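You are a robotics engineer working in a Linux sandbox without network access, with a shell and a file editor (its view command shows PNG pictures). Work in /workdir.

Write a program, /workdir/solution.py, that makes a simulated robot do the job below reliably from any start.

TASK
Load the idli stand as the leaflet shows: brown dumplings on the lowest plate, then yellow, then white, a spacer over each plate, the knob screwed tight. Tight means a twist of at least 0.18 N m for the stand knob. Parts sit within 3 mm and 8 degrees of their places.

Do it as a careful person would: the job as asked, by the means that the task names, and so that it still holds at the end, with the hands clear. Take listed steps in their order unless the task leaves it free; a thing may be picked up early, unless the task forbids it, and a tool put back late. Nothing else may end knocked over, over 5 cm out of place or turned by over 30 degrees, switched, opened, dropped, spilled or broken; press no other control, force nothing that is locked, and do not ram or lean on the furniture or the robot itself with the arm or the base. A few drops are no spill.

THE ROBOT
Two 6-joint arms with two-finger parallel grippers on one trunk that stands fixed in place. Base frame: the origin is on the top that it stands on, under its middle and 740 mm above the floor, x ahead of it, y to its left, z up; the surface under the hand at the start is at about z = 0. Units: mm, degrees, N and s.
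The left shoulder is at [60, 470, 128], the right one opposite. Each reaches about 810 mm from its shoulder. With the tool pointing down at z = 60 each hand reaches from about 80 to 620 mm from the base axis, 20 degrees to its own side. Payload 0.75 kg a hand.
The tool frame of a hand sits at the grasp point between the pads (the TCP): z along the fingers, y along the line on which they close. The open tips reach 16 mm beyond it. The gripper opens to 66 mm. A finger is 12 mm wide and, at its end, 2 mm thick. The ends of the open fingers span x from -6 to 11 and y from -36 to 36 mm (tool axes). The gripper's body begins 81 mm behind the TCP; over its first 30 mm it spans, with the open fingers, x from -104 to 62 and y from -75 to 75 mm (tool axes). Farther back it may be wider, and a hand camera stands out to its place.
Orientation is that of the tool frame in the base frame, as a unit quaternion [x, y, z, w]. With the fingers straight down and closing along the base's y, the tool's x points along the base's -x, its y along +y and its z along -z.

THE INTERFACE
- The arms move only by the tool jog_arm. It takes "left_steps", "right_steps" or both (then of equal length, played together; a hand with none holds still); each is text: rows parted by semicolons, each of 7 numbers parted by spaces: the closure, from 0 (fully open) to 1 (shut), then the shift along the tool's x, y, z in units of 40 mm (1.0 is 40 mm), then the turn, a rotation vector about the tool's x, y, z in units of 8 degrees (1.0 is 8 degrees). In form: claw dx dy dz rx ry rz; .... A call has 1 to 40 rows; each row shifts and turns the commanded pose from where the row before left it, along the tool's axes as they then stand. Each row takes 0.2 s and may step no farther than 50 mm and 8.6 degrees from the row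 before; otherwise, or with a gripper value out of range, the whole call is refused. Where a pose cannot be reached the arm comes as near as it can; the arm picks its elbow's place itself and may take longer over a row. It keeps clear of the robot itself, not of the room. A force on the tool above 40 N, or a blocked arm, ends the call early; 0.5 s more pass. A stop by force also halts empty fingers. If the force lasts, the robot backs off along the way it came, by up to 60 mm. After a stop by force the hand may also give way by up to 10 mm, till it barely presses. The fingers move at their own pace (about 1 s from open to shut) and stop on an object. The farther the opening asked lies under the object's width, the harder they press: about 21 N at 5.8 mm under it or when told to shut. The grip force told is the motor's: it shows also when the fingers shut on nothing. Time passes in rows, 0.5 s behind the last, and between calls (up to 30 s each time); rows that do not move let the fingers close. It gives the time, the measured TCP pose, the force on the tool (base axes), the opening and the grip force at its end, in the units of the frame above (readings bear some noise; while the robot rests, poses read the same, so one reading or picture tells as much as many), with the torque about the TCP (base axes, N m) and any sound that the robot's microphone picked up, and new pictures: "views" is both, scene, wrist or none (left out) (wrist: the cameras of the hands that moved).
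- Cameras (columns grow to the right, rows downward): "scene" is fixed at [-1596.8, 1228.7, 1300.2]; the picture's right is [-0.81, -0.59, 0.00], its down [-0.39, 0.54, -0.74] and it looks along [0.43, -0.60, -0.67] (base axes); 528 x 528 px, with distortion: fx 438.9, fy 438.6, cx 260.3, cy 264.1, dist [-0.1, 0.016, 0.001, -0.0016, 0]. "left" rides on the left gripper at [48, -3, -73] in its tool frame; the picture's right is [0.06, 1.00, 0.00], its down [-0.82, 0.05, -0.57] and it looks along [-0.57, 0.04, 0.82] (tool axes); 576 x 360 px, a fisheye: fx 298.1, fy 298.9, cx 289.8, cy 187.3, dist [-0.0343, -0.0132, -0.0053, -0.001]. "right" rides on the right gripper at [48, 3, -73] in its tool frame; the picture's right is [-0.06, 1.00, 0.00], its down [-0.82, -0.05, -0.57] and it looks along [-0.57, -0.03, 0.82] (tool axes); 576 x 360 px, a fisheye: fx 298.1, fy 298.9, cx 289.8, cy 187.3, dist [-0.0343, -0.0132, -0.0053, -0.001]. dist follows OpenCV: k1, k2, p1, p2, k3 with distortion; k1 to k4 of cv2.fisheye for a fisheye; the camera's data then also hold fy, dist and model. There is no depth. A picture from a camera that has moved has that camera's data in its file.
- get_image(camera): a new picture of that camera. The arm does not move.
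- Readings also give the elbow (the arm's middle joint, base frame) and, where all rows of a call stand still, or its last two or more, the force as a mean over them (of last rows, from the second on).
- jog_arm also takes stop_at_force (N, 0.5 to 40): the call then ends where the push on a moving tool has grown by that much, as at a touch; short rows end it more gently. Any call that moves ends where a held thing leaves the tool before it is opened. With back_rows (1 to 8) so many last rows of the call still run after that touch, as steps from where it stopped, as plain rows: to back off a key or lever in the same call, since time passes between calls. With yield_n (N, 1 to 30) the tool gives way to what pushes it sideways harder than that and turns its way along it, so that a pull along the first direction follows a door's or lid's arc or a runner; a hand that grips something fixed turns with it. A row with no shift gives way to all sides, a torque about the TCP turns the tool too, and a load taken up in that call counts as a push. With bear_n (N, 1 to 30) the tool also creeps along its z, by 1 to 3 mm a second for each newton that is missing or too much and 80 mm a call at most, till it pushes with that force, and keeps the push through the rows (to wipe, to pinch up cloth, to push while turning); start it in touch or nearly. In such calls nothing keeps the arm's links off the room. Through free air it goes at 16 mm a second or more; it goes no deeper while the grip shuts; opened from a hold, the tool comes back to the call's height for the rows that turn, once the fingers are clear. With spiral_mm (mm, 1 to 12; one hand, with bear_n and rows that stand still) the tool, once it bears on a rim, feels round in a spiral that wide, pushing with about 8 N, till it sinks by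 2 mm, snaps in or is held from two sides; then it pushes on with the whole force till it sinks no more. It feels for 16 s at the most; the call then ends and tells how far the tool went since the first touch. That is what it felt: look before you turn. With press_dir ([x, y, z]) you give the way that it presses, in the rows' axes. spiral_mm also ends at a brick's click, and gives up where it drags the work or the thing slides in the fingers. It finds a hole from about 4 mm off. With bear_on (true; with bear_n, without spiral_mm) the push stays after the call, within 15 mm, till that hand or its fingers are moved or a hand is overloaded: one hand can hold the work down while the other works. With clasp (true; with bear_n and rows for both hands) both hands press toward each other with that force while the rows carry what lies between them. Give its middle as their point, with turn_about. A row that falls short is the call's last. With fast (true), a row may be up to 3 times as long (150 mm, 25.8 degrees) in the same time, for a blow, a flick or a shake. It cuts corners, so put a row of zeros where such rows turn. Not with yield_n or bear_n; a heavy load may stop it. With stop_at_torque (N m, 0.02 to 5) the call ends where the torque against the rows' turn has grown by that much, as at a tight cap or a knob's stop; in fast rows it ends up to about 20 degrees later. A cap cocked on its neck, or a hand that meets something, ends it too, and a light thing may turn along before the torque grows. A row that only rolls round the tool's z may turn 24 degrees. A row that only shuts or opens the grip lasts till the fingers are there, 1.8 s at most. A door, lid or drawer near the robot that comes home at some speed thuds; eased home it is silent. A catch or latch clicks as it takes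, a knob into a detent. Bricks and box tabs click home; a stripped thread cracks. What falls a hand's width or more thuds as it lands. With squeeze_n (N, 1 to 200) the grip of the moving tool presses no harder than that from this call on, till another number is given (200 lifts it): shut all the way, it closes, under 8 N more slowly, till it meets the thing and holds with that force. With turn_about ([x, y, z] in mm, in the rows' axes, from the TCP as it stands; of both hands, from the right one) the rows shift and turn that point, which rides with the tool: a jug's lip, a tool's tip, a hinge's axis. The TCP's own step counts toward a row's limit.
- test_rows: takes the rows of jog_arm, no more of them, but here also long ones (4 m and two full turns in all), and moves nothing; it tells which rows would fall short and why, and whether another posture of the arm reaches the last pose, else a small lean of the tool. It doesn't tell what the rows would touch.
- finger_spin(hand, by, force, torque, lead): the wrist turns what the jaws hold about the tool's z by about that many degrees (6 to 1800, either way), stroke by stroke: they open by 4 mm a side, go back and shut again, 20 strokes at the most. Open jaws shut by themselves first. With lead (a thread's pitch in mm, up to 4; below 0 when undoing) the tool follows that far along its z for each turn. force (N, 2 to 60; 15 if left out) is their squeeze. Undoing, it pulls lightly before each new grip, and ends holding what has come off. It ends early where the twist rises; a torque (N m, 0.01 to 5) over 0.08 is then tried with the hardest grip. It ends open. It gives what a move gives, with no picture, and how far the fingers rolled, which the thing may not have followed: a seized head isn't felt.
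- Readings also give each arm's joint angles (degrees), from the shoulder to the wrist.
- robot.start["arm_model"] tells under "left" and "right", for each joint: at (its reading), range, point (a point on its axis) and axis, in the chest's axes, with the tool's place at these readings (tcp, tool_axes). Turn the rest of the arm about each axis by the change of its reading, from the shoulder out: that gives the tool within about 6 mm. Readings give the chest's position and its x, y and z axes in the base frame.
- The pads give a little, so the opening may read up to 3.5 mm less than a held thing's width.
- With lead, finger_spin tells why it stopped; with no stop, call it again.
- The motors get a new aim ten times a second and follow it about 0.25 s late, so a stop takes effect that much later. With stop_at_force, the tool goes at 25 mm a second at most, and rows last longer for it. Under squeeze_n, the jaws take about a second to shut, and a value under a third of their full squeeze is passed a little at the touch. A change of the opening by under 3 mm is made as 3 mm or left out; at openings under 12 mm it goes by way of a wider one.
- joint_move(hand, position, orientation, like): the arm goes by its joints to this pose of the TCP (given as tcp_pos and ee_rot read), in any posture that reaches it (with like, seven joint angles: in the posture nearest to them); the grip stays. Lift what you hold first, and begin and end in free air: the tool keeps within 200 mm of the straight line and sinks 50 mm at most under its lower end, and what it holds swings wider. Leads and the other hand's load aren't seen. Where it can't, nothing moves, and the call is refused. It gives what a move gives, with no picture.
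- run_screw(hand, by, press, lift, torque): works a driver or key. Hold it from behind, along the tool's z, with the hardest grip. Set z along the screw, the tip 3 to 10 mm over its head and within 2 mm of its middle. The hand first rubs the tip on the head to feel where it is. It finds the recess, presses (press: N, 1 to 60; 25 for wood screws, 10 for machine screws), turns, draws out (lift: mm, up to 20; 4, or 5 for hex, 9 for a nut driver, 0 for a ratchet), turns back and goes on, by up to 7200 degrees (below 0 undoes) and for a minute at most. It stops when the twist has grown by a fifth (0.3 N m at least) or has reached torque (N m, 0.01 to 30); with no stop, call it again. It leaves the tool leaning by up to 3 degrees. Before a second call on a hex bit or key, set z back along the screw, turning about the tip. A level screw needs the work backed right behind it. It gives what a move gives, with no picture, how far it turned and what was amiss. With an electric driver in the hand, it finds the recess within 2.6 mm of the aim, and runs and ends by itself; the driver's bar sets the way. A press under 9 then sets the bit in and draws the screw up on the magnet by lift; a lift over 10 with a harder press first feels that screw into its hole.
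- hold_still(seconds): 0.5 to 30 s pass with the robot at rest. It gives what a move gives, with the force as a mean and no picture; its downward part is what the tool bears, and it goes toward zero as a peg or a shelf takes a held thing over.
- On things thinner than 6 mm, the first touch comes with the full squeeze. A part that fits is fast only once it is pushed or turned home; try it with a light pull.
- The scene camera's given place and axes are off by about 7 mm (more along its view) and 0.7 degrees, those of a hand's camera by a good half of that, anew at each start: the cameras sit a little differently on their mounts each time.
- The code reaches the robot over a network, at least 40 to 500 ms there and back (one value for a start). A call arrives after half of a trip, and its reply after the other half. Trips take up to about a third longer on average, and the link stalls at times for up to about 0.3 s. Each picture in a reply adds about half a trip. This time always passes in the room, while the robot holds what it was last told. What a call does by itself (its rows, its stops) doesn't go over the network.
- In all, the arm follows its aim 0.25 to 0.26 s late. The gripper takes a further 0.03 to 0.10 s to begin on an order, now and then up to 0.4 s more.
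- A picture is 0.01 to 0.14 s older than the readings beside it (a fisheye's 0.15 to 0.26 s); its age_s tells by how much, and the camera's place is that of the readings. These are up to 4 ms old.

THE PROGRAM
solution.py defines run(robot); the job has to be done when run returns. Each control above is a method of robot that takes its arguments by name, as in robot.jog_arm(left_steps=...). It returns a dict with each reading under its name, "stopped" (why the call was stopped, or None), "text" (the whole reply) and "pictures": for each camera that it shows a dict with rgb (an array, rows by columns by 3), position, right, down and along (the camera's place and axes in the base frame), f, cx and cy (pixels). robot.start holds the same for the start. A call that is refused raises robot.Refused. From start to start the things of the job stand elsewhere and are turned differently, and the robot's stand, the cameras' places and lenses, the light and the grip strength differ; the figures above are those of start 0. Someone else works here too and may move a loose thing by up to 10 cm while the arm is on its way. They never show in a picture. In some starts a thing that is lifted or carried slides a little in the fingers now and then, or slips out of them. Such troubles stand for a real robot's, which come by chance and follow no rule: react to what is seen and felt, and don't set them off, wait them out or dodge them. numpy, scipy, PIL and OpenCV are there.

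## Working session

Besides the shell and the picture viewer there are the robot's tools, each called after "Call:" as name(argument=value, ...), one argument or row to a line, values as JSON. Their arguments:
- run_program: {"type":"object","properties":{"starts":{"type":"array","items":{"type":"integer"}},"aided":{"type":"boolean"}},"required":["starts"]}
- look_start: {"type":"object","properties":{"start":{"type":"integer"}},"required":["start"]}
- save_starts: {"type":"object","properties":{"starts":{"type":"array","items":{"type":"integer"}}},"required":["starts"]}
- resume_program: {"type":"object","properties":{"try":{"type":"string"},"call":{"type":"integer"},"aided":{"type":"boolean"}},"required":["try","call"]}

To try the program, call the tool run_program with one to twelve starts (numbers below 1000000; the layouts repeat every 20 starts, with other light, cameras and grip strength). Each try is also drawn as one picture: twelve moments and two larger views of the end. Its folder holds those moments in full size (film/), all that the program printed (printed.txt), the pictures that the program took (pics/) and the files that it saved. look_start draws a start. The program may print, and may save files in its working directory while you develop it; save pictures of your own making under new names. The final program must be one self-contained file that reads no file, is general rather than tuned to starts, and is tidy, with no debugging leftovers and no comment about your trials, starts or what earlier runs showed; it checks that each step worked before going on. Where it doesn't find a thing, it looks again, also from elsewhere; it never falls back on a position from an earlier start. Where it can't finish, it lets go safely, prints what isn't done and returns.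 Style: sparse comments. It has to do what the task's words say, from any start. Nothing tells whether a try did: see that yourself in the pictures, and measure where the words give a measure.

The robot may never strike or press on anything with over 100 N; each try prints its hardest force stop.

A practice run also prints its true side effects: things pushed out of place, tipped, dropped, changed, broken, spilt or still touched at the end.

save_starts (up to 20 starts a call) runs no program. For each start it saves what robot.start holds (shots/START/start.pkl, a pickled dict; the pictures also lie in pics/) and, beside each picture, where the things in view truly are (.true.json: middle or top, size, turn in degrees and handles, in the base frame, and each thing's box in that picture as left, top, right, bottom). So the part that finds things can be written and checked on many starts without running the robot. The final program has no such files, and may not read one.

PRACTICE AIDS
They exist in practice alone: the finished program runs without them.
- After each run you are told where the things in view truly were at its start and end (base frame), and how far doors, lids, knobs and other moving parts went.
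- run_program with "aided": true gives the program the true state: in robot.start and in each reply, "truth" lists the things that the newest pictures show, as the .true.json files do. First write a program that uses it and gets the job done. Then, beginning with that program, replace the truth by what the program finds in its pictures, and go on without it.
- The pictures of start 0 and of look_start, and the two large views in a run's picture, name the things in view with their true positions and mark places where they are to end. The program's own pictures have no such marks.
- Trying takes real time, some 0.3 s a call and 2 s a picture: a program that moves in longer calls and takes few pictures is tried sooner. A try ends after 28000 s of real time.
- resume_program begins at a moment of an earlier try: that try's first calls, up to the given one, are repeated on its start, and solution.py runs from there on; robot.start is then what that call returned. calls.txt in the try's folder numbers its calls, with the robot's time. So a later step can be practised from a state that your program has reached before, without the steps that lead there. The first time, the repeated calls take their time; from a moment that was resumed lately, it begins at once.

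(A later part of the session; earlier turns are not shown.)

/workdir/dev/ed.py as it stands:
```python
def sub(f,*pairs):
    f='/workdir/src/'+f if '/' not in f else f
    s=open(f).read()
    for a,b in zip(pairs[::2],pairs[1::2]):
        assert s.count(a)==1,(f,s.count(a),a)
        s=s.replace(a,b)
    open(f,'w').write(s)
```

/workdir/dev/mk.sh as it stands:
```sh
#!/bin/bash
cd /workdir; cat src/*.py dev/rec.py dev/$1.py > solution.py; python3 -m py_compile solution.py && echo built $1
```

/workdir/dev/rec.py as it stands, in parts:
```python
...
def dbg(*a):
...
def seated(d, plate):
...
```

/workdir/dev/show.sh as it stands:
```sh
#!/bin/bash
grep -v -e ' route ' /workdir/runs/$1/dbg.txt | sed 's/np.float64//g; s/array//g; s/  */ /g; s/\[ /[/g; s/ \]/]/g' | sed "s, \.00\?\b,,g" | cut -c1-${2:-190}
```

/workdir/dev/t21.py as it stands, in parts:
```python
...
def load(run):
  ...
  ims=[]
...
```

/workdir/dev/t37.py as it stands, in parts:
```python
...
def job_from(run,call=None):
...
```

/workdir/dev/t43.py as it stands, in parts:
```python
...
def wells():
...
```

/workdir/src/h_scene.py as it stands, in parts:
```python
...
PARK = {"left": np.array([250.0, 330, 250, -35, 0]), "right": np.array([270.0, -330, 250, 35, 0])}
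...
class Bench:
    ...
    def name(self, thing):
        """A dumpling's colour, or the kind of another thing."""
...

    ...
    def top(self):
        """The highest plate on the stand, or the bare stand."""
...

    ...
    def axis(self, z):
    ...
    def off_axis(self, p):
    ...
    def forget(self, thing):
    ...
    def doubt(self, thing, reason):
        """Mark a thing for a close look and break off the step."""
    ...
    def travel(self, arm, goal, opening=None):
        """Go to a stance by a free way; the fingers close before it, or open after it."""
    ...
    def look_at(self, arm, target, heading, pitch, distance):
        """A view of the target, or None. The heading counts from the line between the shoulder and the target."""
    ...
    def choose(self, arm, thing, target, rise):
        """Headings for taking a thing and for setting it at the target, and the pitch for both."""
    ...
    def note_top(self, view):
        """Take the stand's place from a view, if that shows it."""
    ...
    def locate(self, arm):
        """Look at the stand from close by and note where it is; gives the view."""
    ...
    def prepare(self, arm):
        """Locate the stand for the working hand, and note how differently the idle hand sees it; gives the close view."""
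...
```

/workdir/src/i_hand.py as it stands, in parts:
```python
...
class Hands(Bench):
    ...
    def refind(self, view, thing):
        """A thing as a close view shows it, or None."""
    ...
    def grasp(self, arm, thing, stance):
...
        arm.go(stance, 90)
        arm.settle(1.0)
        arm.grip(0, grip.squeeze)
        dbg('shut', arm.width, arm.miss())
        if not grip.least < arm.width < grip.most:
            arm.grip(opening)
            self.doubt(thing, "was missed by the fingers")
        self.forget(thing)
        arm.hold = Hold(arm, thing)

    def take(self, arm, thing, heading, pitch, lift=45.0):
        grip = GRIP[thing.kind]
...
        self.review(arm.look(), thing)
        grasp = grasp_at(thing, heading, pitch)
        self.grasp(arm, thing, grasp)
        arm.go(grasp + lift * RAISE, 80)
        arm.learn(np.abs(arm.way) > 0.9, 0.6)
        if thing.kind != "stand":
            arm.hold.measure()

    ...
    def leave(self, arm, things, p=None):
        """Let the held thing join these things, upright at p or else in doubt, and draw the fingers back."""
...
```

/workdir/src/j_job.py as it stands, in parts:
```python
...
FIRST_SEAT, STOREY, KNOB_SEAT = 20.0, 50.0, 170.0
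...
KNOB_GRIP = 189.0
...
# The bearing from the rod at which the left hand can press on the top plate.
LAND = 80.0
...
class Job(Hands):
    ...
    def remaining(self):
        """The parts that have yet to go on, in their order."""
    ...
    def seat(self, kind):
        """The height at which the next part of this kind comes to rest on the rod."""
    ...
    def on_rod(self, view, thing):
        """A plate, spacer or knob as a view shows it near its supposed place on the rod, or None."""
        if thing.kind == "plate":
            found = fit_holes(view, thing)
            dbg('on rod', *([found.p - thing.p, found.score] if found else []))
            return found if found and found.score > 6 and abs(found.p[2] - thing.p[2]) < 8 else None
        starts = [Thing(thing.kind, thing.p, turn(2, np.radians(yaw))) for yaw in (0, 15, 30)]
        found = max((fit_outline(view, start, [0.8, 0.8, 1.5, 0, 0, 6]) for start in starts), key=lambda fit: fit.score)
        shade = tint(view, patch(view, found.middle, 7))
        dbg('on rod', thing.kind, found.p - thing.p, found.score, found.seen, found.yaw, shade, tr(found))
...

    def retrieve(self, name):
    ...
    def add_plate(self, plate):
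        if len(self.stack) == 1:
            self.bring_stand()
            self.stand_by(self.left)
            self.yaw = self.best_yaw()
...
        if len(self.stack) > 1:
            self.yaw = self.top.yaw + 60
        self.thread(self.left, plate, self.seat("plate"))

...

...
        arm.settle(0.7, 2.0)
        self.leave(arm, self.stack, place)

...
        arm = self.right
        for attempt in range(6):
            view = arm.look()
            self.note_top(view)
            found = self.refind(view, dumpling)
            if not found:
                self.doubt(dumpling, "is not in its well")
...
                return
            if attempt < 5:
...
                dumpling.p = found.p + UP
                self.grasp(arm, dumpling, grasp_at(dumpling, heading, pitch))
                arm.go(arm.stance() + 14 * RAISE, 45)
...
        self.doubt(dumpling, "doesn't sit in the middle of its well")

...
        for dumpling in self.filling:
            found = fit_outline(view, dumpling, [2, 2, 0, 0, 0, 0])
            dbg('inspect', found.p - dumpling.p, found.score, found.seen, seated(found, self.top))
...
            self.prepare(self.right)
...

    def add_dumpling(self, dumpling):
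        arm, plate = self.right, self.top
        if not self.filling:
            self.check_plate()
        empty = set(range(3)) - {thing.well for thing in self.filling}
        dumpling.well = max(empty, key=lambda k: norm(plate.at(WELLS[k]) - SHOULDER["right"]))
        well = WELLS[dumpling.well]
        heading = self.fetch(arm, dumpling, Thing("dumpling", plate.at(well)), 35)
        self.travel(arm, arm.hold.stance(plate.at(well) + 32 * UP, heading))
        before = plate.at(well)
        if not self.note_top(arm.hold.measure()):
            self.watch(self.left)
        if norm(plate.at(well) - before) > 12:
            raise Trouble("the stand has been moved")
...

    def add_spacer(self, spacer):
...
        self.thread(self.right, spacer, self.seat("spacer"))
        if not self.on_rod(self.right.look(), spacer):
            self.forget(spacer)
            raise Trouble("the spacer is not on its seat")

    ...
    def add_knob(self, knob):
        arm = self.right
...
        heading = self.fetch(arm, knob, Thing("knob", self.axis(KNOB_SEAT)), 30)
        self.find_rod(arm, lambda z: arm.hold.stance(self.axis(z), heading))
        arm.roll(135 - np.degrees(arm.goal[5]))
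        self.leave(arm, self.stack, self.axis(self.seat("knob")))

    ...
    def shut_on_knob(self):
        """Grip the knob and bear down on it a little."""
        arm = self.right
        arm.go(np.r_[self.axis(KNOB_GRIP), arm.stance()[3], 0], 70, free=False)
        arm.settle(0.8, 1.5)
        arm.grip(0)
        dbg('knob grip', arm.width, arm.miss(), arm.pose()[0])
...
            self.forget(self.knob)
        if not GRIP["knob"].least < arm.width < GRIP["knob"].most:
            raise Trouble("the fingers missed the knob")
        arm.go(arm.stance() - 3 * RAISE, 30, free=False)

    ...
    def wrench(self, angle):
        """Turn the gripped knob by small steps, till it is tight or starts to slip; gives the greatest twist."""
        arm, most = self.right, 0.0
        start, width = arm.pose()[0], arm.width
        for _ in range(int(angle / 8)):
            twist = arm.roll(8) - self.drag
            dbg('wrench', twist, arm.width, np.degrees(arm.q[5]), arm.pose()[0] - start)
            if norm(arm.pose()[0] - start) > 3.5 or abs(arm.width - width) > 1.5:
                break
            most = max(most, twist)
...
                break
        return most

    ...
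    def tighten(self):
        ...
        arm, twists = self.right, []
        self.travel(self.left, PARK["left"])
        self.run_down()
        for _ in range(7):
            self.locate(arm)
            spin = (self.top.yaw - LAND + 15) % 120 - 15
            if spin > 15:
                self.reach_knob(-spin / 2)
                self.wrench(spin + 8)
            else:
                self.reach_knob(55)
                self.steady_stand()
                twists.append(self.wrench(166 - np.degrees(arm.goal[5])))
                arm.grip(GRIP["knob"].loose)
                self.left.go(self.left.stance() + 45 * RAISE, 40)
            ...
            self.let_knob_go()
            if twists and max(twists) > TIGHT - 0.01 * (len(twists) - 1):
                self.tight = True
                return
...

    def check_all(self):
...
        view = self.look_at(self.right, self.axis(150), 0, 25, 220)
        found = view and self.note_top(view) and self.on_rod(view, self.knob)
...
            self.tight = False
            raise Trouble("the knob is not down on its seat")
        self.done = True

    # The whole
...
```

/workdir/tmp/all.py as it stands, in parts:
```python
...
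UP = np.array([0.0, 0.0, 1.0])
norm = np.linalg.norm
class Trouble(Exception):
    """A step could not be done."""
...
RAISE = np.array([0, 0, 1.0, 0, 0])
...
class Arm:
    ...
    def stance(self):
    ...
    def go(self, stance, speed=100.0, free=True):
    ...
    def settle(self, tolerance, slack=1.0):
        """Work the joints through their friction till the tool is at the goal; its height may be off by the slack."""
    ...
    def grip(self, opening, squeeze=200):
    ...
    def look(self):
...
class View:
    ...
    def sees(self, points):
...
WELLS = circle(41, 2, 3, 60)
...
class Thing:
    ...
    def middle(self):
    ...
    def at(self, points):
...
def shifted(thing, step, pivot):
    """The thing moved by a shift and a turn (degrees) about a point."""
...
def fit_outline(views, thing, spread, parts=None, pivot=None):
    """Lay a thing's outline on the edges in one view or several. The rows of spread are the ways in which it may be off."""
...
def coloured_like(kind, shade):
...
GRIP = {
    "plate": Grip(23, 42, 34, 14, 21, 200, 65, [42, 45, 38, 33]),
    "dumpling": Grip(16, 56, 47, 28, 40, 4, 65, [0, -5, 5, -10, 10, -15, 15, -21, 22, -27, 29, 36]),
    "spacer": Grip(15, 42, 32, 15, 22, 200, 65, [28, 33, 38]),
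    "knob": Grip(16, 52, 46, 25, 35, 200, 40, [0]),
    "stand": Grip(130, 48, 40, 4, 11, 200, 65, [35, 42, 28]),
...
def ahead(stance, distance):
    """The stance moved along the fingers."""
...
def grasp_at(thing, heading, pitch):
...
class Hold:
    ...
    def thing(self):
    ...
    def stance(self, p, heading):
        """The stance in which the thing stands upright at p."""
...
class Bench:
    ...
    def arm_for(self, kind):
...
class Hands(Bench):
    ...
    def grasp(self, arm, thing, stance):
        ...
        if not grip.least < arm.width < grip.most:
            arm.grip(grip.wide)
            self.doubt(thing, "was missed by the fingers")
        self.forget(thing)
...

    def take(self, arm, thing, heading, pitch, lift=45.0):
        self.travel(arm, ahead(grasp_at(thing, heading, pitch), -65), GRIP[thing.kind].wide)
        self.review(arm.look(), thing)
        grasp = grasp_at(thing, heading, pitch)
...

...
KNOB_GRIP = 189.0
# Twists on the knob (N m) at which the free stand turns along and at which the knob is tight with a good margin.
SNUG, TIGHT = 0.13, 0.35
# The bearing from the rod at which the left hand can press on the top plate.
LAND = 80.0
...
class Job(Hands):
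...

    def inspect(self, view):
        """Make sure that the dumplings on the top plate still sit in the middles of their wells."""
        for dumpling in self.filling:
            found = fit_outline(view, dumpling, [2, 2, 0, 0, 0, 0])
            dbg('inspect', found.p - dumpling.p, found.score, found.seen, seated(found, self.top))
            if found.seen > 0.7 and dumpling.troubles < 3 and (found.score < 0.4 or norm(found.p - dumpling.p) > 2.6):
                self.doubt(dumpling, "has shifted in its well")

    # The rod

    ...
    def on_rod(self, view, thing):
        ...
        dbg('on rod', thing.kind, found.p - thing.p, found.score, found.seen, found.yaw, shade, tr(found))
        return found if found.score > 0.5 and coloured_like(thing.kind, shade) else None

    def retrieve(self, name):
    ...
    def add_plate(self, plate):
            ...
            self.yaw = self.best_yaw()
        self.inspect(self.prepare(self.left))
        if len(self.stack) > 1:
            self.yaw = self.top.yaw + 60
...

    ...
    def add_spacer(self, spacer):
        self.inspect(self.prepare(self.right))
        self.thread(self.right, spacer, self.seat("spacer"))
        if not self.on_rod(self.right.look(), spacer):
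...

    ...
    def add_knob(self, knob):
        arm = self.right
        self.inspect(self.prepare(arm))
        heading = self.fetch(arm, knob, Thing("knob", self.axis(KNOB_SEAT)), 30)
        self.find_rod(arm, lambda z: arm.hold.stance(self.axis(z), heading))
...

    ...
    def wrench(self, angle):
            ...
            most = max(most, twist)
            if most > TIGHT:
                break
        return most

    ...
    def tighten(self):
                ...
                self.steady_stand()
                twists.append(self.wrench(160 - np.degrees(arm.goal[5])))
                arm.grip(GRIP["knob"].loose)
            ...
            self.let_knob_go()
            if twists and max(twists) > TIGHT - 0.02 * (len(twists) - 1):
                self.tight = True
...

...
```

```bash
cd /workdir/dev; python3 - <<'P'
from ed import sub
sub('j_job.py',
'''    def inspect(self, view):
        """Make sure that the dumplings on the top plate still sit in the middles of their wells."""
        for dumpling in self.filling:
            found = fit_outline(view, dumpling, [2, 2, 0, 0, 0, 0])
            dbg('inspect', found.p - dumpling.p, found.score, found.seen, seated(found, self.top))
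            if found.seen > 0.7 and dumpling.troubles < 3 and (found.score < 0.4 or norm(found.p - dumpling.p) > 2.6):
                self.doubt(dumpling, "has shifted in its well")

''','',
'''        self.inspect(self.prepare(self.left))
''','''        self.inspect(self.left)
''',
'''    def add_dumpling(self, dumpling):
''','''    def lay(self, dumpling, heading):
        arm, place = self.right, self.top.at(WELLS[dumpling.well])
        arm.go(arm.hold.stance(place + 2 * UP, heading), 45)
        arm.settle(0.7, 2.0)
        self.leave(arm, self.stack, place)

    def centre(self, dumpling, tolerance):
        """Look at a dumpling from just over its well, and set it anew till it sits in the middle."""
        arm = self.right
        for attempt in range(6):
            view = arm.look()
            self.note_top(view)
            found = self.refind(view, dumpling)
            if not found:
                self.doubt(dumpling, "is not in its well")
            dbg('RESULT', self.name(dumpling), found.p - dumpling.p, seated(found, self.top))
            if norm(found.p - dumpling.p) < min(tolerance + 0.18 * attempt, 2.5):
                return
            if attempt < 5:
                heading, pitch = arm.stance()[3:]
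                dumpling.p = found.p + UP
                self.grasp(arm, dumpling, grasp_at(dumpling, heading, pitch))
                arm.go(arm.stance() + 14 * RAISE, 45)
                self.lay(dumpling, heading)
        self.doubt(dumpling, "doesn't sit in the middle of its well")

    def inspect(self, arm, closely=False):
        """Locate the stand for a hand, and see to each dumpling on the top plate that seems to have shifted."""
        view, unsure = self.prepare(arm), []
        for dumpling in self.filling:
            found = fit_outline(view, dumpling, [2, 2, 0, 0, 0, 0])
            dbg('inspect', found.p - dumpling.p, found.score, found.seen, seated(found, self.top))
            if dumpling.troubles < 6 and (closely or found.seen > 0.7 and (found.score < 0.45 or norm(found.p - dumpling.p) > 2.4)):
                unsure.append(dumpling)
        if unsure and arm is self.left:
            self.prepare(self.right)
        for dumpling in unsure:
            dumpling.troubles += 1
            _, heading, pitch = self.choose(self.right, dumpling, dumpling, 35)
            self.travel(self.right, ahead(grasp_at(dumpling, heading, pitch), -65), GRIP["dumpling"].loose)
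            self.centre(dumpling, 2.2)
        if unsure:
            self.prepare(arm)

    def add_dumpling(self, dumpling):
''',
'''        for attempt in range(6):
            arm.go(arm.hold.stance(plate.at(well) + 2 * UP, heading), 45)
            arm.settle(0.7, 2.0)
            pitch = arm.stance()[4]
            self.leave(arm, self.stack, plate.at(well))
            view = arm.look()
            self.note_top(view)
            found = self.refind(view, dumpling)
            if not found:
                self.doubt(dumpling, "is not in its well")
            dbg('RESULT', self.name(dumpling), found.p - dumpling.p, seated(found, plate))
            if norm(found.p - dumpling.p) < 1.5 + 0.18 * attempt:
                return
            if attempt < 5:
                dumpling.p = found.p + UP
                self.grasp(arm, dumpling, grasp_at(dumpling, heading, pitch))
                arm.go(arm.stance() + 14 * RAISE, 45)
        self.doubt(dumpling, "doesn't sit in the middle of its well")
''','''        self.lay(dumpling, heading)
        self.centre(dumpling, 1.5)
''',
'''        self.inspect(self.prepare(self.right))
''','''        self.inspect(self.right)
''',
'''        self.inspect(self.prepare(arm))
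''','''        self.inspect(arm)
''',
'''        self.travel(self.left, PARK["left"])
        self.inspect(self.locate(self.right))
        view = self.look_at(self.right, self.axis(150), 0, 25, 220)
        found = view and self.note_top(view) and self.on_rod(view, self.knob)
        if found and found.p[2] > KNOB_SEAT + 3:
            self.tight = False
            raise Trouble("the knob is not down on its seat")
        self.done = True
''','''        self.inspect(self.right, closely=True)
        view = self.look_at(self.right, self.axis(150), 0, 25, 220)
        found = view and self.note_top(view) and self.on_rod(view, self.knob)
        if found and found.p[2] > KNOB_SEAT + 5:
            self.tight = False
            raise Trouble("the knob is not down on its seat")
        self.done = True
''',
'''        return found if found.score > 0.5 and coloured_like(thing.kind, shade) else None
''','''        return found if found.score > 0.5 and coloured_like(thing.kind, shade * [0, 1, 1]) else None
''',
'''SNUG, TIGHT = 0.13, 0.35
''','''SNUG, TIGHT, AMPLE = 0.13, 0.29, 0.35
''',
'''# Twists on the knob (N m) at which the free stand turns along and at which the knob is tight with a good margin.
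''','''# Twists on the knob (N m): the free stand turns along, the knob is tight with a margin, and the most that is applied.
''',
'''            if most > TIGHT:
''','''            if most > AMPLE:
''',
'''self.wrench(160 - np.degrees(arm.goal[5]))''','''self.wrench(166 - np.degrees(arm.goal[5]))''',
'''max(twists) > TIGHT - 0.02 * (len(twists) - 1):''','''max(twists) > TIGHT - 0.01 * (len(twists) - 1):''',
'''        if not GRIP["knob"].least < arm.width < GRIP["knob"].most:
            raise Trouble("the fingers missed the knob")
''','''        if arm.width < 12:
            self.forget(self.knob)
        if not GRIP["knob"].least < arm.width < GRIP["knob"].most:
            raise Trouble("the fingers missed the knob")
''')
sub('i_hand.py',
'''        grip = GRIP[thing.kind]
        arm.go(stance, 90)
''','''        grip, opening = GRIP[thing.kind], arm.width
        arm.go(stance, 90)
''',
'''            arm.grip(grip.wide)
''','''            arm.grip(opening)
''',
'''        self.travel(arm, ahead(grasp_at(thing, heading, pitch), -65), GRIP[thing.kind].wide)
''','''        grip = GRIP[thing.kind]
        self.travel(arm, ahead(grasp_at(thing, heading, pitch), -65), grip.loose if 15 < self.off_axis(thing.p) < 76 else grip.wide)
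''')
P
grep -n "def choose" -A16 ../src/h_scene.py | head -30
```

```text
141:    def choose(self, arm, thing, target, rise):
142-        """Headings for taking a thing and for setting it at the target, and the pitch for both."""
143-        take, put = (self.merits(arm, at, [thing] + self.stack[:int(self.off_axis(at.p) < 5)], height)
144-                     for at, height in ((thing, 45), (target, rise)))
145-        total = take[:, :, None] + put[:, None, :]
146-        twist = HEADINGS - HEADINGS[:, None]
147-        if thing.kind in ("plate", "stand"):
148-            total[:, np.abs(wrap(twist + thing.yaw - target.yaw, 120 if thing.kind == "plate" else 720)) > 2.6] = -np.inf
149-        k, i, j = best(total - np.abs(twist) / 120)
150-        dbg('choose', arm.side, thing.kind, take[k, i], put[k, j], HEADINGS[i], HEADINGS[j], GRIP[thing.kind].pitches[k])
151-        if not np.isfinite(total[k, i, j]):
152-            raise Trouble("the %s hand has no good grip on the %s" % (arm.side, thing.kind))
153-        return HEADINGS[i], HEADINGS[j], GRIP[thing.kind].pitches[k]
154-
155-    # Finding the loose things
156-
157-    def survey(self):
```

```bash
cd /workdir/dev; cat lib.py | head -50; grep -n "on rod" ../runs/031_start100/dbg.txt | cut -c1-170; grep -n -e "SNAP" ../runs/031_start100/dbg.txt | tail -5
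```

```text
import sys, glob, pickle, os
import numpy as np, cv2
np.set_printoptions(precision=2, suppress=True, linewidth=170)
_src = ''.join(open(f).read() for f in sorted(glob.glob('/workdir/src/*.py')))
open('/workdir/tmp/all.py', 'w').write(_src)
def dbg(*a): pass
tr = seated = lambda *a: ''
exec(compile(_src, '/workdir/tmp/all.py', 'exec'))
class FakeRobot:
    def __init__(s, start): s.start = start
def replay(run, cals=None):
    """-> arms, [(call index, View, truth)]"""
    log = pickle.load(open(f'/workdir/runs/{run}/log.pkl', 'rb'))
    arms = {n: Arm(FakeRobot(log[0][2]), n) for n in ('left', 'right')}; out = []; truth = None
    if cals:
        for n in arms: arms[n].errors = cals[n].copy()
    for i, (n, kw, d) in enumerate(log):
        truth = d.get('truth') or truth
        if 'left_tcp_pos' in d:
            for a in arms.values(): a.note(d)
        for c, p in (d.get('pictures') or {}).items():
            if c != 'scene' and n != 'start':
                v = View(arms[c], p); v.rgb = p['rgb']; v.call = i; v.truth = truth; v.pic = p; out.append(v)
    return arms, out, log
def crop(v, P, half, scale, draw=()):
    c = np.round(v.project(P)).astype(int) if len(P) == 3 else np.array(P, int)
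    M = np.array([[scale, 0, (half - c[0] + .5) * scale - .5], [0, scale, (half - c[1] + .5) * scale - .5]], float)
    im = cv2.warpAffine(v.rgb, M, (int(2 * half * scale),) * 2, flags=cv2.INTER_CUBIC)
    for k, pts in enumerate(draw):
        pts = np.atleast_2d(pts); uv = v.project(pts) if pts.shape[1] == 3 else pts
        for u in uv @ M[:, :2].T + M[:, 2]: cv2.circle(im, (int(u[0] * 8), int(u[1] * 8)), 8, [(255, 0, 0), (0, 255, 255), (255, 0, 255), (0, 0, 255)][k % 4], -1, cv2.LINE_AA, 3)
    return im
def mont(ims, cols, name='m', scale=1):
    ims = list(ims)
    while len(ims) % cols: ims.append(np.zeros_like(ims[0]))
    im = np.vstack([np.hstack(ims[i:i + cols]) for i in range(0, len(ims), cols)])
    if scale != 1: im = cv2.resize(im, None, fx=scale, fy=scale, interpolation=cv2.INTER_AREA)
    cv2.imwrite(f'/workdir/tmp/{name}.png', im[:, :, ::-1])
def circ(c, r, n=24):
    a = np.linspace(0, 2 * np.pi, n, endpoint=False); return np.array(c, float) + r * np.c_[np.cos(a), np.sin(a), 0 * a]
import json
def truth0(start):
    out={}
    for f in glob.glob(f'/workdir/shots/{start%20}/pics/*.true.json'):
        d=json.load(open(f))
        for t in (d if isinstance(d,list) else d.get('things',d)): out[(t['name'],tuple(t['centre']))]=t
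    return list(out.values())
133:238  345.7 on rod spacer [0.51 2.43 0.81] 0.74 1.00 31.90 [ 4.37  0.28 -0.77] T(1.0 0.8 -0.8 t0)
251:421  590.7 on rod spacer [-0.94  0.54 -1.71] 0.77 1.00 14.92 [ 4.54  0.31 -0.83] T(0.3 -0.1 1.7 t0)
355:578  801.7 on rod spacer [-0.06  0.64 -0.8 ] 0.72 1.00 31.10 [ 4.52  0.28 -0.81] T(0.0 -1.2 0.8 t0)
380:620  860.5 on rod knob [-0.4  -0.53 -0.67] 0.64 1.00 -3.72 [ 4.1   0.04 -0.07] T(0.6 0.1 0.2 t0)
424:708 1041.2 on rod knob [-1.93 -0.33  4.54] 0.85 1.00 -0.84 [ 4.06  0.05 -0.09] T(1.9 -0.0 -5.0 t0)
451:746 1094.5 on rod knob [ 0.73 -0.09 -0.37] 0.78 1.00 14.08 [ 4.41  0.05 -0.07] T(-0.2 -0.4 -0.1 t0)
310:503  711.9 SNAP 503 14
332:536  756.0 SNAP 536 15
356:578  801.7 SNAP 578 16
375:611  843.7 SNAP 611 17
442:738 1080.8 SNAP 738 17
```

```bash
cd /workdir/dev; cat > t44.py <<'P'
from t21 import *
from t37 import job_from
for run in sys.argv[1:]:
    arms,V,log=load(run)
    S=sorted(pickle.load(open(f'/workdir/runs/{run}/snaps.pkl','rb')))
    out=[]
    for c0,c1 in zip(S,S[1:]):
        job,_=job_from(run,c0)
        if not job.stack: continue
        rem=job.remaining()
        kind=None
        if rem[:1]==['knob']: kind='knob'
        elif rem[:1]==['spacer']: kind='spacer'
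        elif rem[:1]==['plate'] : kind='plate'
        if not kind: continue
        for v in [v for v in V if c0<=v.call<c0+8 and v.arm.side==job.arm_for(kind).side and v.width>60][:2]:
            th=Thing(kind,job.axis(job.seat(kind)))
            if not v.sees(th.middle)[0]: continue
            L=[]
            globals()['dbg']=lambda *a: L.append(a)
            import lib; lib.dbg=lambda *a: L.append(a)
            f=job.on_rod(v,th)
            a=[x for x in L if x[0]=='on rod'][-1]
            print(run,v.call,kind,bool(f),np.round(norm(v.p-th.middle)),[np.round(x,2) if not isinstance(x,str) else x for x in a[1:]])
P
python3 t44.py 031_start100 031_start105 031_start102 031_start104 2>&1 | sed 's/np.float64//g; s/array//g' | cut -c1-190
```

```text
031_start100 204 spacer False 207.0 ['spacer', ([-0.93,  0.63,  0.94]), (0.27), (1.0), (28.8), ([ 4.86,  0.07, -0.08], dtype=float32), '']
031_start100 243 plate False 174.0 []
031_start100 388 spacer False 206.0 ['spacer', ([ 1.1 , -0.84, -0.34]), (0.28), (1.0), (30.18), ([ 4.9 ,  0.08, -0.14], dtype=float32), '']
031_start100 426 plate False 180.0 []
031_start100 540 spacer False 206.0 ['spacer', ([-0.7 ,  0.52,  1.14]), (0.27), (1.0), (14.19), ([ 5.02,  0.05, -0.09], dtype=float32), '']
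031_start100 582 knob False 177.0 ['knob', ([-0.58,  1.58,  2.91]), (0.25), (1.0), (1.36), ([ 5.05,  0.06, -0.11], dtype=float32), '']
031_start105 197 spacer False 210.0 ['spacer', ([-1.83,  0.69, -0.34]), (0.2), (1.0), (14.63), ([ 5.17,  0.05, -0.07], dtype=float32), '']
031_start105 237 plate False 181.0 []
031_start105 383 spacer False 210.0 ['spacer', ([ 0.54, -0.51,  0.12]), (0.22), (1.0), (29.77), ([ 5.11,  0.09, -0.14], dtype=float32), '']
031_start105 423 plate False 185.0 []
031_start105 567 spacer False 212.0 ['spacer', ([-0.68,  0.69,  1.07]), (0.24), (1.0), (30.83), ([ 5.18,  0.04, -0.08], dtype=float32), '']
031_start105 603 knob False 181.0 ['knob', ([-0.79,  0.77,  0.56]), (0.23), (1.0), (22.02), ([ 5.28,  0.05, -0.1 ], dtype=float32), '']
031_start105 739 knob True 214.0 ['knob', ([-0.23, -0.5 , -4.22]), (0.85), (1.0), (3.27), ([ 4.83,  0.05, -0.06], dtype=float32), '']
031_start105 742 knob True 213.0 ['knob', ([ 0.75, -0.28, -4.74]), (0.74), (1.0), (9.09), ([ 5.17,  0.04, -0.04], dtype=float32), '']
031_start105 800 knob True 212.0 ['knob', ([-0.06, -0.57, -4.43]), (0.85), (1.0), (1.64), ([ 4.79,  0.05, -0.06], dtype=float32), '']
031_start105 803 knob True 214.0 ['knob', ([ 0.86, -0.25, -4.81]), (0.75), (1.0), (4.93), ([ 5.14,  0.04, -0.04], dtype=float32), '']
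031_start105 874 knob True 185.0 ['knob', ([-1.11,  0.5 , -4.93]), (0.71), (1.0), (2.33), ([ 4.28,  0.06, -0.09], dtype=float32), '']
031_start105 877 knob True 191.0 ['knob', ([ 0.53, -0.64, -5.05]), (0.84), (0.62), (38.59), ([ 4.9 ,  0.05, -0.05], dtype=float32), '']
031_start105 927 knob True 175.0 ['knob', ([-0.33,  0.22, -4.93]), (0.73), (1.0), (-0.21), ([ 4.59,  0.05, -0.07], dtype=float32), '']
031_start105 930 knob True 200.0 ['knob', ([ 0.83,  0.72, -5.53]), (0.79), (0.85), (0.78), ([ 4.72,  0.05, -0.05], dtype=float32), '']
031_start105 980 knob True 180.0 ['knob', ([-1.01, -0.12, -5.29]), (0.68), (1.0), (3.52), ([ 4.47,  0.05, -0.08], dtype=float32), '']
031_start105 983 knob True 193.0 ['knob', ([ 0.64, -0.51, -4.96]), (0.84), (0.64), (38.67), ([ 4.85,  0.04, -0.05], dtype=float32), '']
031_start105 1034 knob True 194.0 ['knob', ([-1.77,  0.53, -5.33]), (0.72), (1.0), (0.56), ([ 4.42,  0.06, -0.09], dtype=float32), '']
031_start105 1037 knob True 198.0 ['knob', ([ 0.9 ,  0.35, -5.56]), (0.81), (0.84), (3.0), ([ 4.79,  0.05, -0.05], dtype=float32), '']
031_start105 1086 knob True 188.0 ['knob', ([-0.98,  0.63, -5.77]), (0.68), (0.94), (0.25), ([ 4.36,  0.05, -0.09], dtype=float32), '']
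031_start105 1089 knob True 199.0 ['knob', ([ 0.69,  0.45, -6.03]), (0.8), (0.84), (2.09), ([ 4.67,  0.05, -0.05], dtype=float32), '']
031_start105 1144 knob True 192.0 ['knob', ([-0.43,  0.87, -6.6 ]), (0.65), (0.82), (-1.64), ([ 4.44,  0.06, -0.09], dtype=float32), '']
031_start105 1147 knob True 183.0 ['knob', ([ 0.86,  0.18, -6.  ]), (0.78), (0.81), (3.83), ([ 5.03,  0.04, -0.04], dtype=float32), '']
031_start105 1200 knob True 189.0 ['knob', ([-0.83,  0.68, -6.04]), (0.71), (0.89), (-1.43), ([ 4.34,  0.05, -0.09], dtype=float32), '']
031_start105 1203 knob True 191.0 ['knob', ([ 0.92, -0.61, -4.5 ]), (0.84), (0.56), (-0.34), ([ 4.9 ,  0.05, -0.05], dtype=float32), '']
031_start105 1256 knob True 176.0 ['knob', ([-0.02,  0.31, -5.69]), (0.73), (1.0), (2.67), ([ 4.49,  0.06, -0.08], dtype=float32), '']
031_start105 1259 knob True 186.0 ['knob', ([ 0.46, -0.17, -5.17]), (0.73), (0.92), (44.1), ([ 5.03,  0.04, -0.04], dtype=float32), '']
031_start105 1311 knob True 186.0 ['knob', ([-1.17,  0.25, -5.06]), (0.71), (1.0), (1.31), ([ 4.44,  0.06, -0.08], dtype=float32), '']
031_start105 1314 knob True 187.0 ['knob', ([ 0.51, -0.47, -4.84]), (0.78), (0.73), (34.47), ([ 4.97,  0.04, -0.04], dtype=float32), '']
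031_start105 1363 knob True 179.0 ['knob', ([-0.16,  0.05, -5.48]), (0.69), (1.0), (7.29), ([ 4.61,  0.06, -0.08], dtype=float32), '']
031_start105 1366 knob True 198.0 ['knob', ([ 1.07, -0.63, -4.5 ]), (0.84), (0.53), (3.16), ([ 4.84,  0.05, -0.05], dtype=float32), '']
031_start105 1418 knob True 185.0 ['knob', ([-1.53,  0.21, -4.57]), (0.69), (1.0), (-0.3), ([ 4.35,  0.06, -0.08], dtype=float32), '']
031_start105 1421 knob True 184.0 ['knob', ([ 0.95,  0.22, -5.42]), (0.73), (0.79), (-1.85), ([ 4.99,  0.04, -0.04], dtype=float32), '']
031_start105 1473 knob True 175.0 ['knob', ([-0.23, -0.12, -5.05]), (0.77), (1.0), (-1.17), ([ 4.58,  0.05, -0.07], dtype=float32), '']
031_start105 1476 knob True 205.0 ['knob', ([ 0.9 , -0.5 , -5.55]), (0.85), (0.6), (1.48), ([ 4.69,  0.05, -0.05], dtype=float32), '']
031_start105 1526 knob True 185.0 ['knob', ([-1.14,  0.27, -4.98]), (0.72), (1.0), (2.76), ([ 4.35,  0.06, -0.09], dtype=float32), '']
031_start105 1529 knob True 195.0 ['knob', ([ 1.05, -0.49, -4.92]), (0.85), (0.59), (2.68), ([ 4.78,  0.05, -0.05], dtype=float32), '']
031_start105 1579 knob True 187.0 ['knob', ([-0.91,  0.93, -5.62]), (0.7), (0.9), (0.23), ([ 4.38,  0.06, -0.09], dtype=float32), '']
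031_start105 1582 knob True 198.0 ['knob', ([ 1.06, -0.32, -4.56]), (0.84), (0.57), (2.82), ([ 4.81,  0.05, -0.05], dtype=float32), '']
031_start102 203 spacer False 204.0 ['spacer', ([ 1.42, -0.92,  0.04]), (0.23), (1.0), (-1.42), ([ 5.2 ,  0.01, -0.08], dtype=float32), '']
031_start102 243 plate False 176.0 []
031_start102 377 spacer False 205.0 ['spacer', ([-0.72,  0.12,  0.21]), (0.25), (1.0), (30.06), ([ 5.11,  0.02, -0.11], dtype=float32), '']
031_start102 414 plate False 176.0 []
031_start102 545 spacer False 204.0 ['spacer', ([ 1.41, -0.43,  2.36]), (0.34), (1.0), (28.87), ([ 5.14, -0.  , -0.08], dtype=float32), '']
031_start102 581 knob False 176.0 ['knob', ([-1.64, -0.6 , -2.05]), (0.29), (1.0), (8.7), ([ 5.11,  0.02, -0.14], dtype=float32), '']
031_start104 212 spacer False 196.0 ['spacer', ([ 0.92, -1.03, -0.44]), (0.24), (1.0), (29.29), ([ 5.  , -0.02, -0.02], dtype=float32), '']
031_start104 266 plate False 177.0 []
031_start104 394 spacer False 198.0 ['spacer', ([-1.37,  0.87,  0.54]), (0.23), (1.0), (15.0), ([ 5.06, -0.01, -0.04], dtype=float32), '']
031_start104 434 plate False 179.0 []
031_start104 549 spacer False 197.0 ['spacer', ([ 0.84, -0.43,  1.15]), (0.3), (1.0), (14.79), ([ 5.07, -0.03, -0.02], dtype=float32), '']
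031_start104 591 knob False 169.0 ['knob', ([ 0.9 , -0.52, -1.16]), (0.24), (1.0), (0.85), ([ 5.02, -0.02, -0.03], dtype=float32), '']
```

```bash
cd /workdir/dev; ./mk.sh x3
```

```text
built x3
```

Call:
run_program(
  starts=[103,106,109,110,111,113],
  aided=true,
)

```text
start 103: the program ran to its end; ended at 1148 s after 816 calls; force stops 0; side effects: none; picture: runs/032_start103/film.png
truly, at the start (base frame, mm): idli stand middle [400.0, -3.0, 92.0], turned -71.0 degrees; idli plate middle [302.0, 184.0, 18.0], turned -89.0 degrees; brown dumpling middle [268.0, -150.0, 23.0], turned -90.0 degrees; brown dumpling middle [337.0, -225.0, 23.0], turned -90.0 degrees; brown dumpling middle [406.0, -300.0, 23.0], turned -90.0 degrees; idli plate middle [299.0, 348.0, 18.0], turned -89.0 degrees; brass spacer middle [475.0, -188.0, 15.0], turned -90.0 degrees; yellow dumpling middle [337.0, -150.0, 23.0], turned -90.0 degrees; yellow dumpling middle [406.0, -225.0, 23.0], turned -90.0 degrees; yellow dumpling middle [268.0, -300.0, 23.0], turned -90.0 degrees; idli plate middle [442.0, 268.0, 18.0], turned -89.0 degrees; brass spacer middle [475.0, -243.0, 15.0], turned -90.0 degrees; white dumpling middle [406.0, -150.0, 23.0], turned -90.0 degrees; white dumpling middle [268.0, -225.0, 23.0], turned -90.0 degrees; white dumpling middle [337.0, -300.0, 23.0], turned -90.0 degrees; stand knob middle [475.0, -308.0, 16.0], turned -90.0 degrees
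truly, at the end (base frame, mm): idli stand middle [295.0, -33.0, 92.0], turned 155.0 degrees; idli plate middle [294.0, -33.0, 34.0], turned -123.0 degrees; brown dumpling middle [259.0, -12.0, 41.0], turned 98.0 degrees; idli plate middle [294.0, -33.0, 134.0], turned -124.0 degrees; yellow dumpling middle [296.0, 9.0, 91.0], turned 152.0 degrees; idli plate middle [294.0, -32.0, 84.0], turned 177.0 degrees; brass spacer middle [294.0, -33.0, 159.0], turned 179.0 degrees; white dumpling middle [291.0, -74.0, 141.0], turned 115.0 degrees; white dumpling middle [330.0, -15.0, 141.0], turned 90.0 degrees; white dumpling middle [260.0, -11.0, 141.0], turned -174.0 degrees; stand knob middle [295.0, -33.0, 181.0], turned -46.0 degrees; green tray middle [371.0, 267.0, 7.0], turned -89.0 degrees; blue tray middle [370.0, -225.0, 7.0], turned -90.0 degrees
The stand is loaded and its knob is tight.

start 106: the program ran to its end; ended at 738 s after 587 calls; force stops 0; side effects: none; picture: runs/032_start106/film.png
truly, at the start (base frame, mm): idli stand middle [309.0, 34.0, 92.0], turned -89.0 degrees; idli plate middle [251.0, 201.0, 18.0], turned -89.0 degrees; brown dumpling middle [218.0, -150.0, 23.0], turned -90.0 degrees; brown dumpling middle [287.0, -225.0, 23.0], turned -90.0 degrees; brown dumpling middle [356.0, -300.0, 23.0], turned -90.0 degrees; idli plate middle [248.0, 365.0, 18.0], turned -89.0 degrees; brass spacer middle [425.0, -188.0, 15.0], turned -90.0 degrees; yellow dumpling middle [287.0, -150.0, 23.0], turned -90.0 degrees; yellow dumpling middle [356.0, -225.0, 23.0], turned -90.0 degrees; yellow dumpling middle [218.0, -300.0, 23.0], turned -90.0 degrees; idli plate middle [391.0, 286.0, 18.0], turned -89.0 degrees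; brass spacer middle [425.0, -243.0, 15.0], turned -90.0 degrees; white dumpling middle [356.0, -150.0, 23.0], turned -90.0 degrees; white dumpling middle [218.0, -225.0, 23.0], turned -90.0 degrees; white dumpling middle [287.0, -300.0, 23.0], turned -90.0 degrees; stand knob middle [425.0, -308.0, 16.0], turned -90.0 degrees
truly, at the end (base frame, mm): idli stand middle [297.0, -30.0, 92.0], turned -88.0 degrees; idli plate middle [297.0, -31.0, 34.0], turned -57.0 degrees; brown dumpling middle [296.0, 10.0, 42.0], turned 18.0 degrees; idli plate middle [297.0, -30.0, 134.0], turned -62.0 degrees; yellow dumpling middle [262.0, -10.0, 91.0], turned -141.0 degrees; yellow dumpling middle [296.0, -72.0, 92.0], turned -67.0 degrees; idli plate middle [297.0, -31.0, 84.0], turned 120.0 degrees; brass spacer middle [425.0, -243.0, 15.0], turned -90.0 degrees; white dumpling middle [299.0, 11.0, 140.0], turned -78.0 degrees; white dumpling middle [218.0, -225.0, 23.0], turned -90.0 degrees; white dumpling middle [287.0, -300.0, 23.0], turned -90.0 degrees; stand knob middle [425.0, -308.0, 16.0], turned -90.0 degrees; green tray middle [320.0, 284.0, 7.0], turned -89.0 degrees; blue tray middle [320.0, -225.0, 7.0], turned -90.0 degrees
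Setback: the dumpling is not in its well
Setback: the right hand has no good grip on the dumpling
Setback: the right hand has no good grip on the dumpling
Setback: the right hand has no good grip on the dumpling
Setback: the right hand has no good grip on the dumpling
Setback: the right hand has no good grip on the dumpling
Setback: the right hand has no good grip on the dumpling
Setback: the right hand has no good grip on the dumpling
Setback: the right hand has no good grip on the dumpling
Setback: the right hand has no good grip on the dumpling
Setback: the right hand has no good grip on the dumpling
Setback: the right hand has no good grip on the dumpling
Setback: the right hand has no good grip on the dumpling
Setback: the right hand has no good grip on the dumpling
Setback: the right hand has no good grip on the dumpling
Setback: the right hand has no good grip on the dumpling
Setback: the right hand has no good grip on the dumpling
Not done: white, white, white, spacer, knob, tightening the knob, the last check.

start 109: the program ran to its end; ended at 1164 s after 854 calls; force stops 0; side effects: none; picture: runs/032_start109/film.png
truly, at the start (base frame, mm): idli stand middle [319.0, -25.0, 92.0], turned -109.0 degrees; idli plate middle [249.0, 163.0, 18.0], turned -90.0 degrees; brass spacer middle [425.0, -183.0, 15.0], turned -90.0 degrees; brown dumpling middle [218.0, -200.0, 23.0], turned -90.0 degrees; brown dumpling middle [287.0, -275.0, 23.0], turned -90.0 degrees; brown dumpling middle [356.0, -350.0, 23.0], turned -90.0 degrees; idli plate middle [249.0, 327.0, 18.0], turned -90.0 degrees; brass spacer middle [425.0, -238.0, 15.0], turned -90.0 degrees; yellow dumpling middle [287.0, -200.0, 23.0], turned -90.0 degrees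; yellow dumpling middle [356.0, -275.0, 23.0], turned -90.0 degrees; yellow dumpling middle [218.0, -350.0, 23.0], turned -90.0 degrees; idli plate middle [391.0, 245.0, 18.0], turned -90.0 degrees; brass spacer middle [425.0, -293.0, 15.0], turned -90.0 degrees; white dumpling middle [356.0, -200.0, 23.0], turned -90.0 degrees; white dumpling middle [218.0, -275.0, 23.0], turned -90.0 degrees; white dumpling middle [287.0, -350.0, 23.0], turned -90.0 degrees
truly, at the end (base frame, mm): idli stand middle [299.0, -64.0, 92.0], turned 116.0 degrees; idli plate middle [298.0, -64.0, 34.0], turned -136.0 degrees; brown dumpling middle [268.0, -35.0, 41.0], turned 65.0 degrees; idli plate middle [298.0, -63.0, 134.0], turned -137.0 degrees; yellow dumpling middle [309.0, -26.0, 91.0], turned 135.0 degrees; idli plate middle [298.0, -64.0, 84.0], turned 163.0 degrees; brass spacer middle [298.0, -63.0, 159.0], turned 130.0 degrees; white dumpling middle [286.0, -102.0, 141.0], turned -151.0 degrees; white dumpling middle [339.0, -52.0, 141.0], turned 76.0 degrees; white dumpling middle [270.0, -32.0, 141.0], turned 174.0 degrees; stand knob middle [299.0, -64.0, 181.0], turned -43.0 degrees; blue tray middle [320.0, -275.0, 7.0], turned -90.0 degrees; green tray middle [320.0, 245.0, 7.0], turned -90.0 degrees; leaflet middle [571.0, -35.0, 133.0], turned -90.0 degrees
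The stand is loaded and its knob is tight.

start 110: the program ran to its end; ended at 1234 s after 812 calls; force stops 0; side effects: none; picture: runs/032_start110/film.png
truly, at the start (base frame, mm): idli stand middle [327.0, 39.0, 92.0], turned -85.0 degrees; idli plate middle [249.0, 213.0, 18.0], turned -90.0 degrees; brass spacer middle [424.0, -169.0, 15.0], turned -91.0 degrees; brown dumpling middle [217.0, -182.0, 23.0], turned -91.0 degrees; brown dumpling middle [285.0, -258.0, 23.0], turned -91.0 degrees; brown dumpling middle [352.0, -334.0, 23.0], turned -91.0 degrees; idli plate middle [249.0, 377.0, 18.0], turned -90.0 degrees; brass spacer middle [423.0, -224.0, 15.0], turned -91.0 degrees; yellow dumpling middle [286.0, -183.0, 23.0], turned -91.0 degrees; yellow dumpling middle [354.0, -259.0, 23.0], turned -91.0 degrees; yellow dumpling middle [214.0, -332.0, 23.0], turned -91.0 degrees; idli plate middle [391.0, 295.0, 18.0], turned -90.0 degrees; brass spacer middle [422.0, -279.0, 15.0], turned -91.0 degrees; white dumpling middle [355.0, -184.0, 23.0], turned -91.0 degrees; white dumpling middle [216.0, -257.0, 23.0], turned -91.0 degrees; white dumpling middle [283.0, -333.0, 23.0], turned -91.0 degrees
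truly, at the end (base frame, mm): idli stand middle [297.0, -64.0, 92.0], turned 148.0 degrees; idli plate middle [296.0, -63.0, 34.0], turned -129.0 degrees; brown dumpling middle [265.0, -38.0, 41.0], turned 77.0 degrees; idli plate middle [296.0, -63.0, 134.0], turned -128.0 degrees; yellow dumpling middle [259.0, -79.0, 91.0], turned -129.0 degrees; yellow dumpling middle [300.0, -22.0, 91.0], turned 37.0 degrees; idli plate middle [296.0, -64.0, 84.0], turned 172.0 degrees; brass spacer middle [296.0, -63.0, 159.0], turned 174.0 degrees; white dumpling middle [291.0, -103.0, 141.0], turned 163.0 degrees; white dumpling middle [336.0, -49.0, 141.0], turned -151.0 degrees; white dumpling middle [265.0, -38.0, 141.0], turned 168.0 degrees; stand knob middle [297.0, -64.0, 181.0], turned 40.0 degrees; green tray middle [320.0, 295.0, 7.0], turned -90.0 degrees; blue tray middle [318.0, -259.0, 7.0], turned -91.0 degrees
Setback: the right hand was stopped: stopped in row 18 (right hand): the arm was blocked (upper arm on something outside); the commanded pose is now the measured one
Setback: the right hand was stopped: stopped in row 4 (right hand): the arm was blocked (upper arm on something outside); the commanded pose is now the measured one
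Setback: the right hand was stopped: stopped in row 4 (right hand): the arm was blocked (upper arm on something outside); the commanded pose is now the measured one
Setback: the right hand was stopped: stopped in row 4 (right hand): the arm was blocked (upper arm on something outside); the commanded pose is now the measured one
Setback: the right hand was stopped: stopped in row 5 (right hand): the arm was blocked (upper arm on something outside); the commanded pose is now the measured one
Setback: the right hand was stopped: stopped in row 5 (right hand): the arm was blocked (upper arm on something outside); the commanded pose is now the measured one
Setback: the right hand was stopped: stopped in row 6 (right hand): the arm was blocked (upper arm on something outside); the commanded pose is now the measured one
The stand is loaded and its knob is tight.

start 111: the program ran to its end; ended at 1269 s after 849 calls; force stops 0; side effects: none; picture: runs/032_start111/film.png
truly, at the start (base frame, mm): idli stand middle [306.0, 42.0, 92.0], turned -90.0 degrees; idli plate middle [249.0, 210.0, 18.0], turned -89.0 degrees; brass spacer middle [425.0, -133.0, 15.0], turned -90.0 degrees; brown dumpling middle [218.0, -150.0, 23.0], turned -90.0 degrees; brown dumpling middle [287.0, -225.0, 23.0], turned -90.0 degrees; brown dumpling middle [356.0, -300.0, 23.0], turned -90.0 degrees; idli plate middle [247.0, 374.0, 18.0], turned -89.0 degrees; brass spacer middle [425.0, -188.0, 15.0], turned -90.0 degrees; yellow dumpling middle [287.0, -150.0, 23.0], turned -90.0 degrees; yellow dumpling middle [356.0, -225.0, 23.0], turned -90.0 degrees; yellow dumpling middle [218.0, -300.0, 23.0], turned -90.0 degrees; idli plate middle [390.0, 294.0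, 18.0], turned -89.0 degrees; brass spacer middle [425.0, -243.0, 15.0], turned -90.0 degrees; white dumpling middle [356.0, -150.0, 23.0], turned -90.0 degrees; white dumpling middle [218.0, -225.0, 23.0], turned -90.0 degrees; white dumpling middle [287.0, -300.0, 23.0], turned -90.0 degrees
truly, at the end (base frame, mm): idli stand middle [288.0, -33.0, 92.0], turned -160.0 degrees; idli plate middle [287.0, -33.0, 34.0], turned -130.0 degrees; brown dumpling middle [256.0, -6.0, 41.0], turned 89.0 degrees; idli plate middle [287.0, -33.0, 134.0], turned -130.0 degrees; yellow dumpling middle [320.0, -58.0, 91.0], turned -52.0 degrees; yellow dumpling middle [293.0, 8.0, 91.0], turned 158.0 degrees; idli plate middle [287.0, -33.0, 84.0], turned 170.0 degrees; brass spacer middle [287.0, -33.0, 159.0], turned -140.0 degrees; white dumpling middle [325.0, -18.0, 141.0], turned 146.0 degrees; white dumpling middle [280.0, -73.0, 141.0], turned 141.0 degrees; white dumpling middle [254.0, -5.0, 141.0], turned -150.0 degrees; stand knob middle [288.0, -33.0, 181.0], turned -179.0 degrees; green tray middle [319.0, 293.0, 7.0], turned -89.0 degrees; blue tray middle [320.0, -225.0, 7.0], turned -90.0 degrees
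Setback: the dumpling is not where it was
The stand is loaded and its knob is tight.

start 113: the program ran to its end; ended at 930 s after 708 calls; force stops 0; side effects: none; picture: runs/032_start113/film.png
truly, at the start (base frame, mm): idli stand middle [313.0, 34.0, 92.0], turned -114.0 degrees; idli plate middle [251.0, 229.0, 18.0], turned -89.0 degrees; brass spacer middle [420.0, -121.0, 15.0], turned -91.0 degrees; brown dumpling middle [213.0, -134.0, 23.0], turned -91.0 degrees; brown dumpling middle [280.0, -210.0, 23.0], turned -91.0 degrees; brown dumpling middle [347.0, -287.0, 23.0], turned -91.0 degrees; idli plate middle [248.0, 393.0, 18.0], turned -89.0 degrees; brass spacer middle [419.0, -176.0, 15.0], turned -91.0 degrees; yellow dumpling middle [282.0, -135.0, 23.0], turned -91.0 degrees; yellow dumpling middle [349.0, -212.0, 23.0], turned -91.0 degrees; yellow dumpling middle [209.0, -284.0, 23.0], turned -91.0 degrees; idli plate middle [392.0, 313.0, 18.0], turned -89.0 degrees; brass spacer middle [418.0, -231.0, 15.0], turned -91.0 degrees; white dumpling middle [351.0, -137.0, 23.0], turned -91.0 degrees; white dumpling middle [211.0, -209.0, 23.0], turned -91.0 degrees; white dumpling middle [278.0, -285.0, 23.0], turned -91.0 degrees
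truly, at the end (base frame, mm): idli stand middle [291.0, -11.0, 92.0], turned -114.0 degrees; idli plate middle [292.0, -12.0, 34.0], turned 31.0 degrees; brown dumpling middle [311.0, 23.0, 42.0], turned -40.0 degrees; brown dumpling middle [252.0, -12.0, 42.0], turned 4.0 degrees; idli plate middle [291.0, -11.0, 134.0], turned -91.0 degrees; yellow dumpling middle [270.0, 23.0, 92.0], turned 171.0 degrees; yellow dumpling middle [269.0, -48.0, 92.0], turned -72.0 degrees; idli plate middle [291.0, -12.0, 84.0], turned -150.0 degrees; brass spacer middle [291.0, -11.0, 159.0], turned -27.0 degrees; white dumpling middle [310.0, 23.0, 142.0], turned -97.0 degrees; white dumpling middle [251.0, -10.0, 141.0], turned -137.0 degrees; white dumpling middle [311.0, -47.0, 142.0], turned -35.0 degrees; stand knob middle [416.0, -296.0, 16.0], turned -91.0 degrees; green tray middle [320.0, 312.0, 7.0], turned -89.0 degrees; blue tray middle [313.0, -211.0, 7.0], turned -91.0 degrees
Setback: the right hand has no good grip on the knob
Setback: the right hand has no good grip on the knob
Setback: the right hand has no good grip on the knob
Setback: the right hand has no good grip on the knob
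Setback: the right hand has no good grip on the knob
Setback: the right hand has no good grip on the knob
Setback: the right hand has no good grip on the knob
Setback: the right hand has no good grip on the knob
Setback: the right hand has no good grip on the knob
Setback: the right hand has no good grip on the knob
Setback: the right hand has no good grip on the knob
Setback: the right hand has no good grip on the knob
Setback: the right hand has no good grip on the knob
Setback: the right hand has no good grip on the knob
Setback: the right hand has no good grip on the knob
Setback: the right hand has no good grip on the knob
Setback: the right hand has no good grip on the knob
Setback: the right hand has no good grip on the knob
Not done: knob, tightening the knob, the last check.
```

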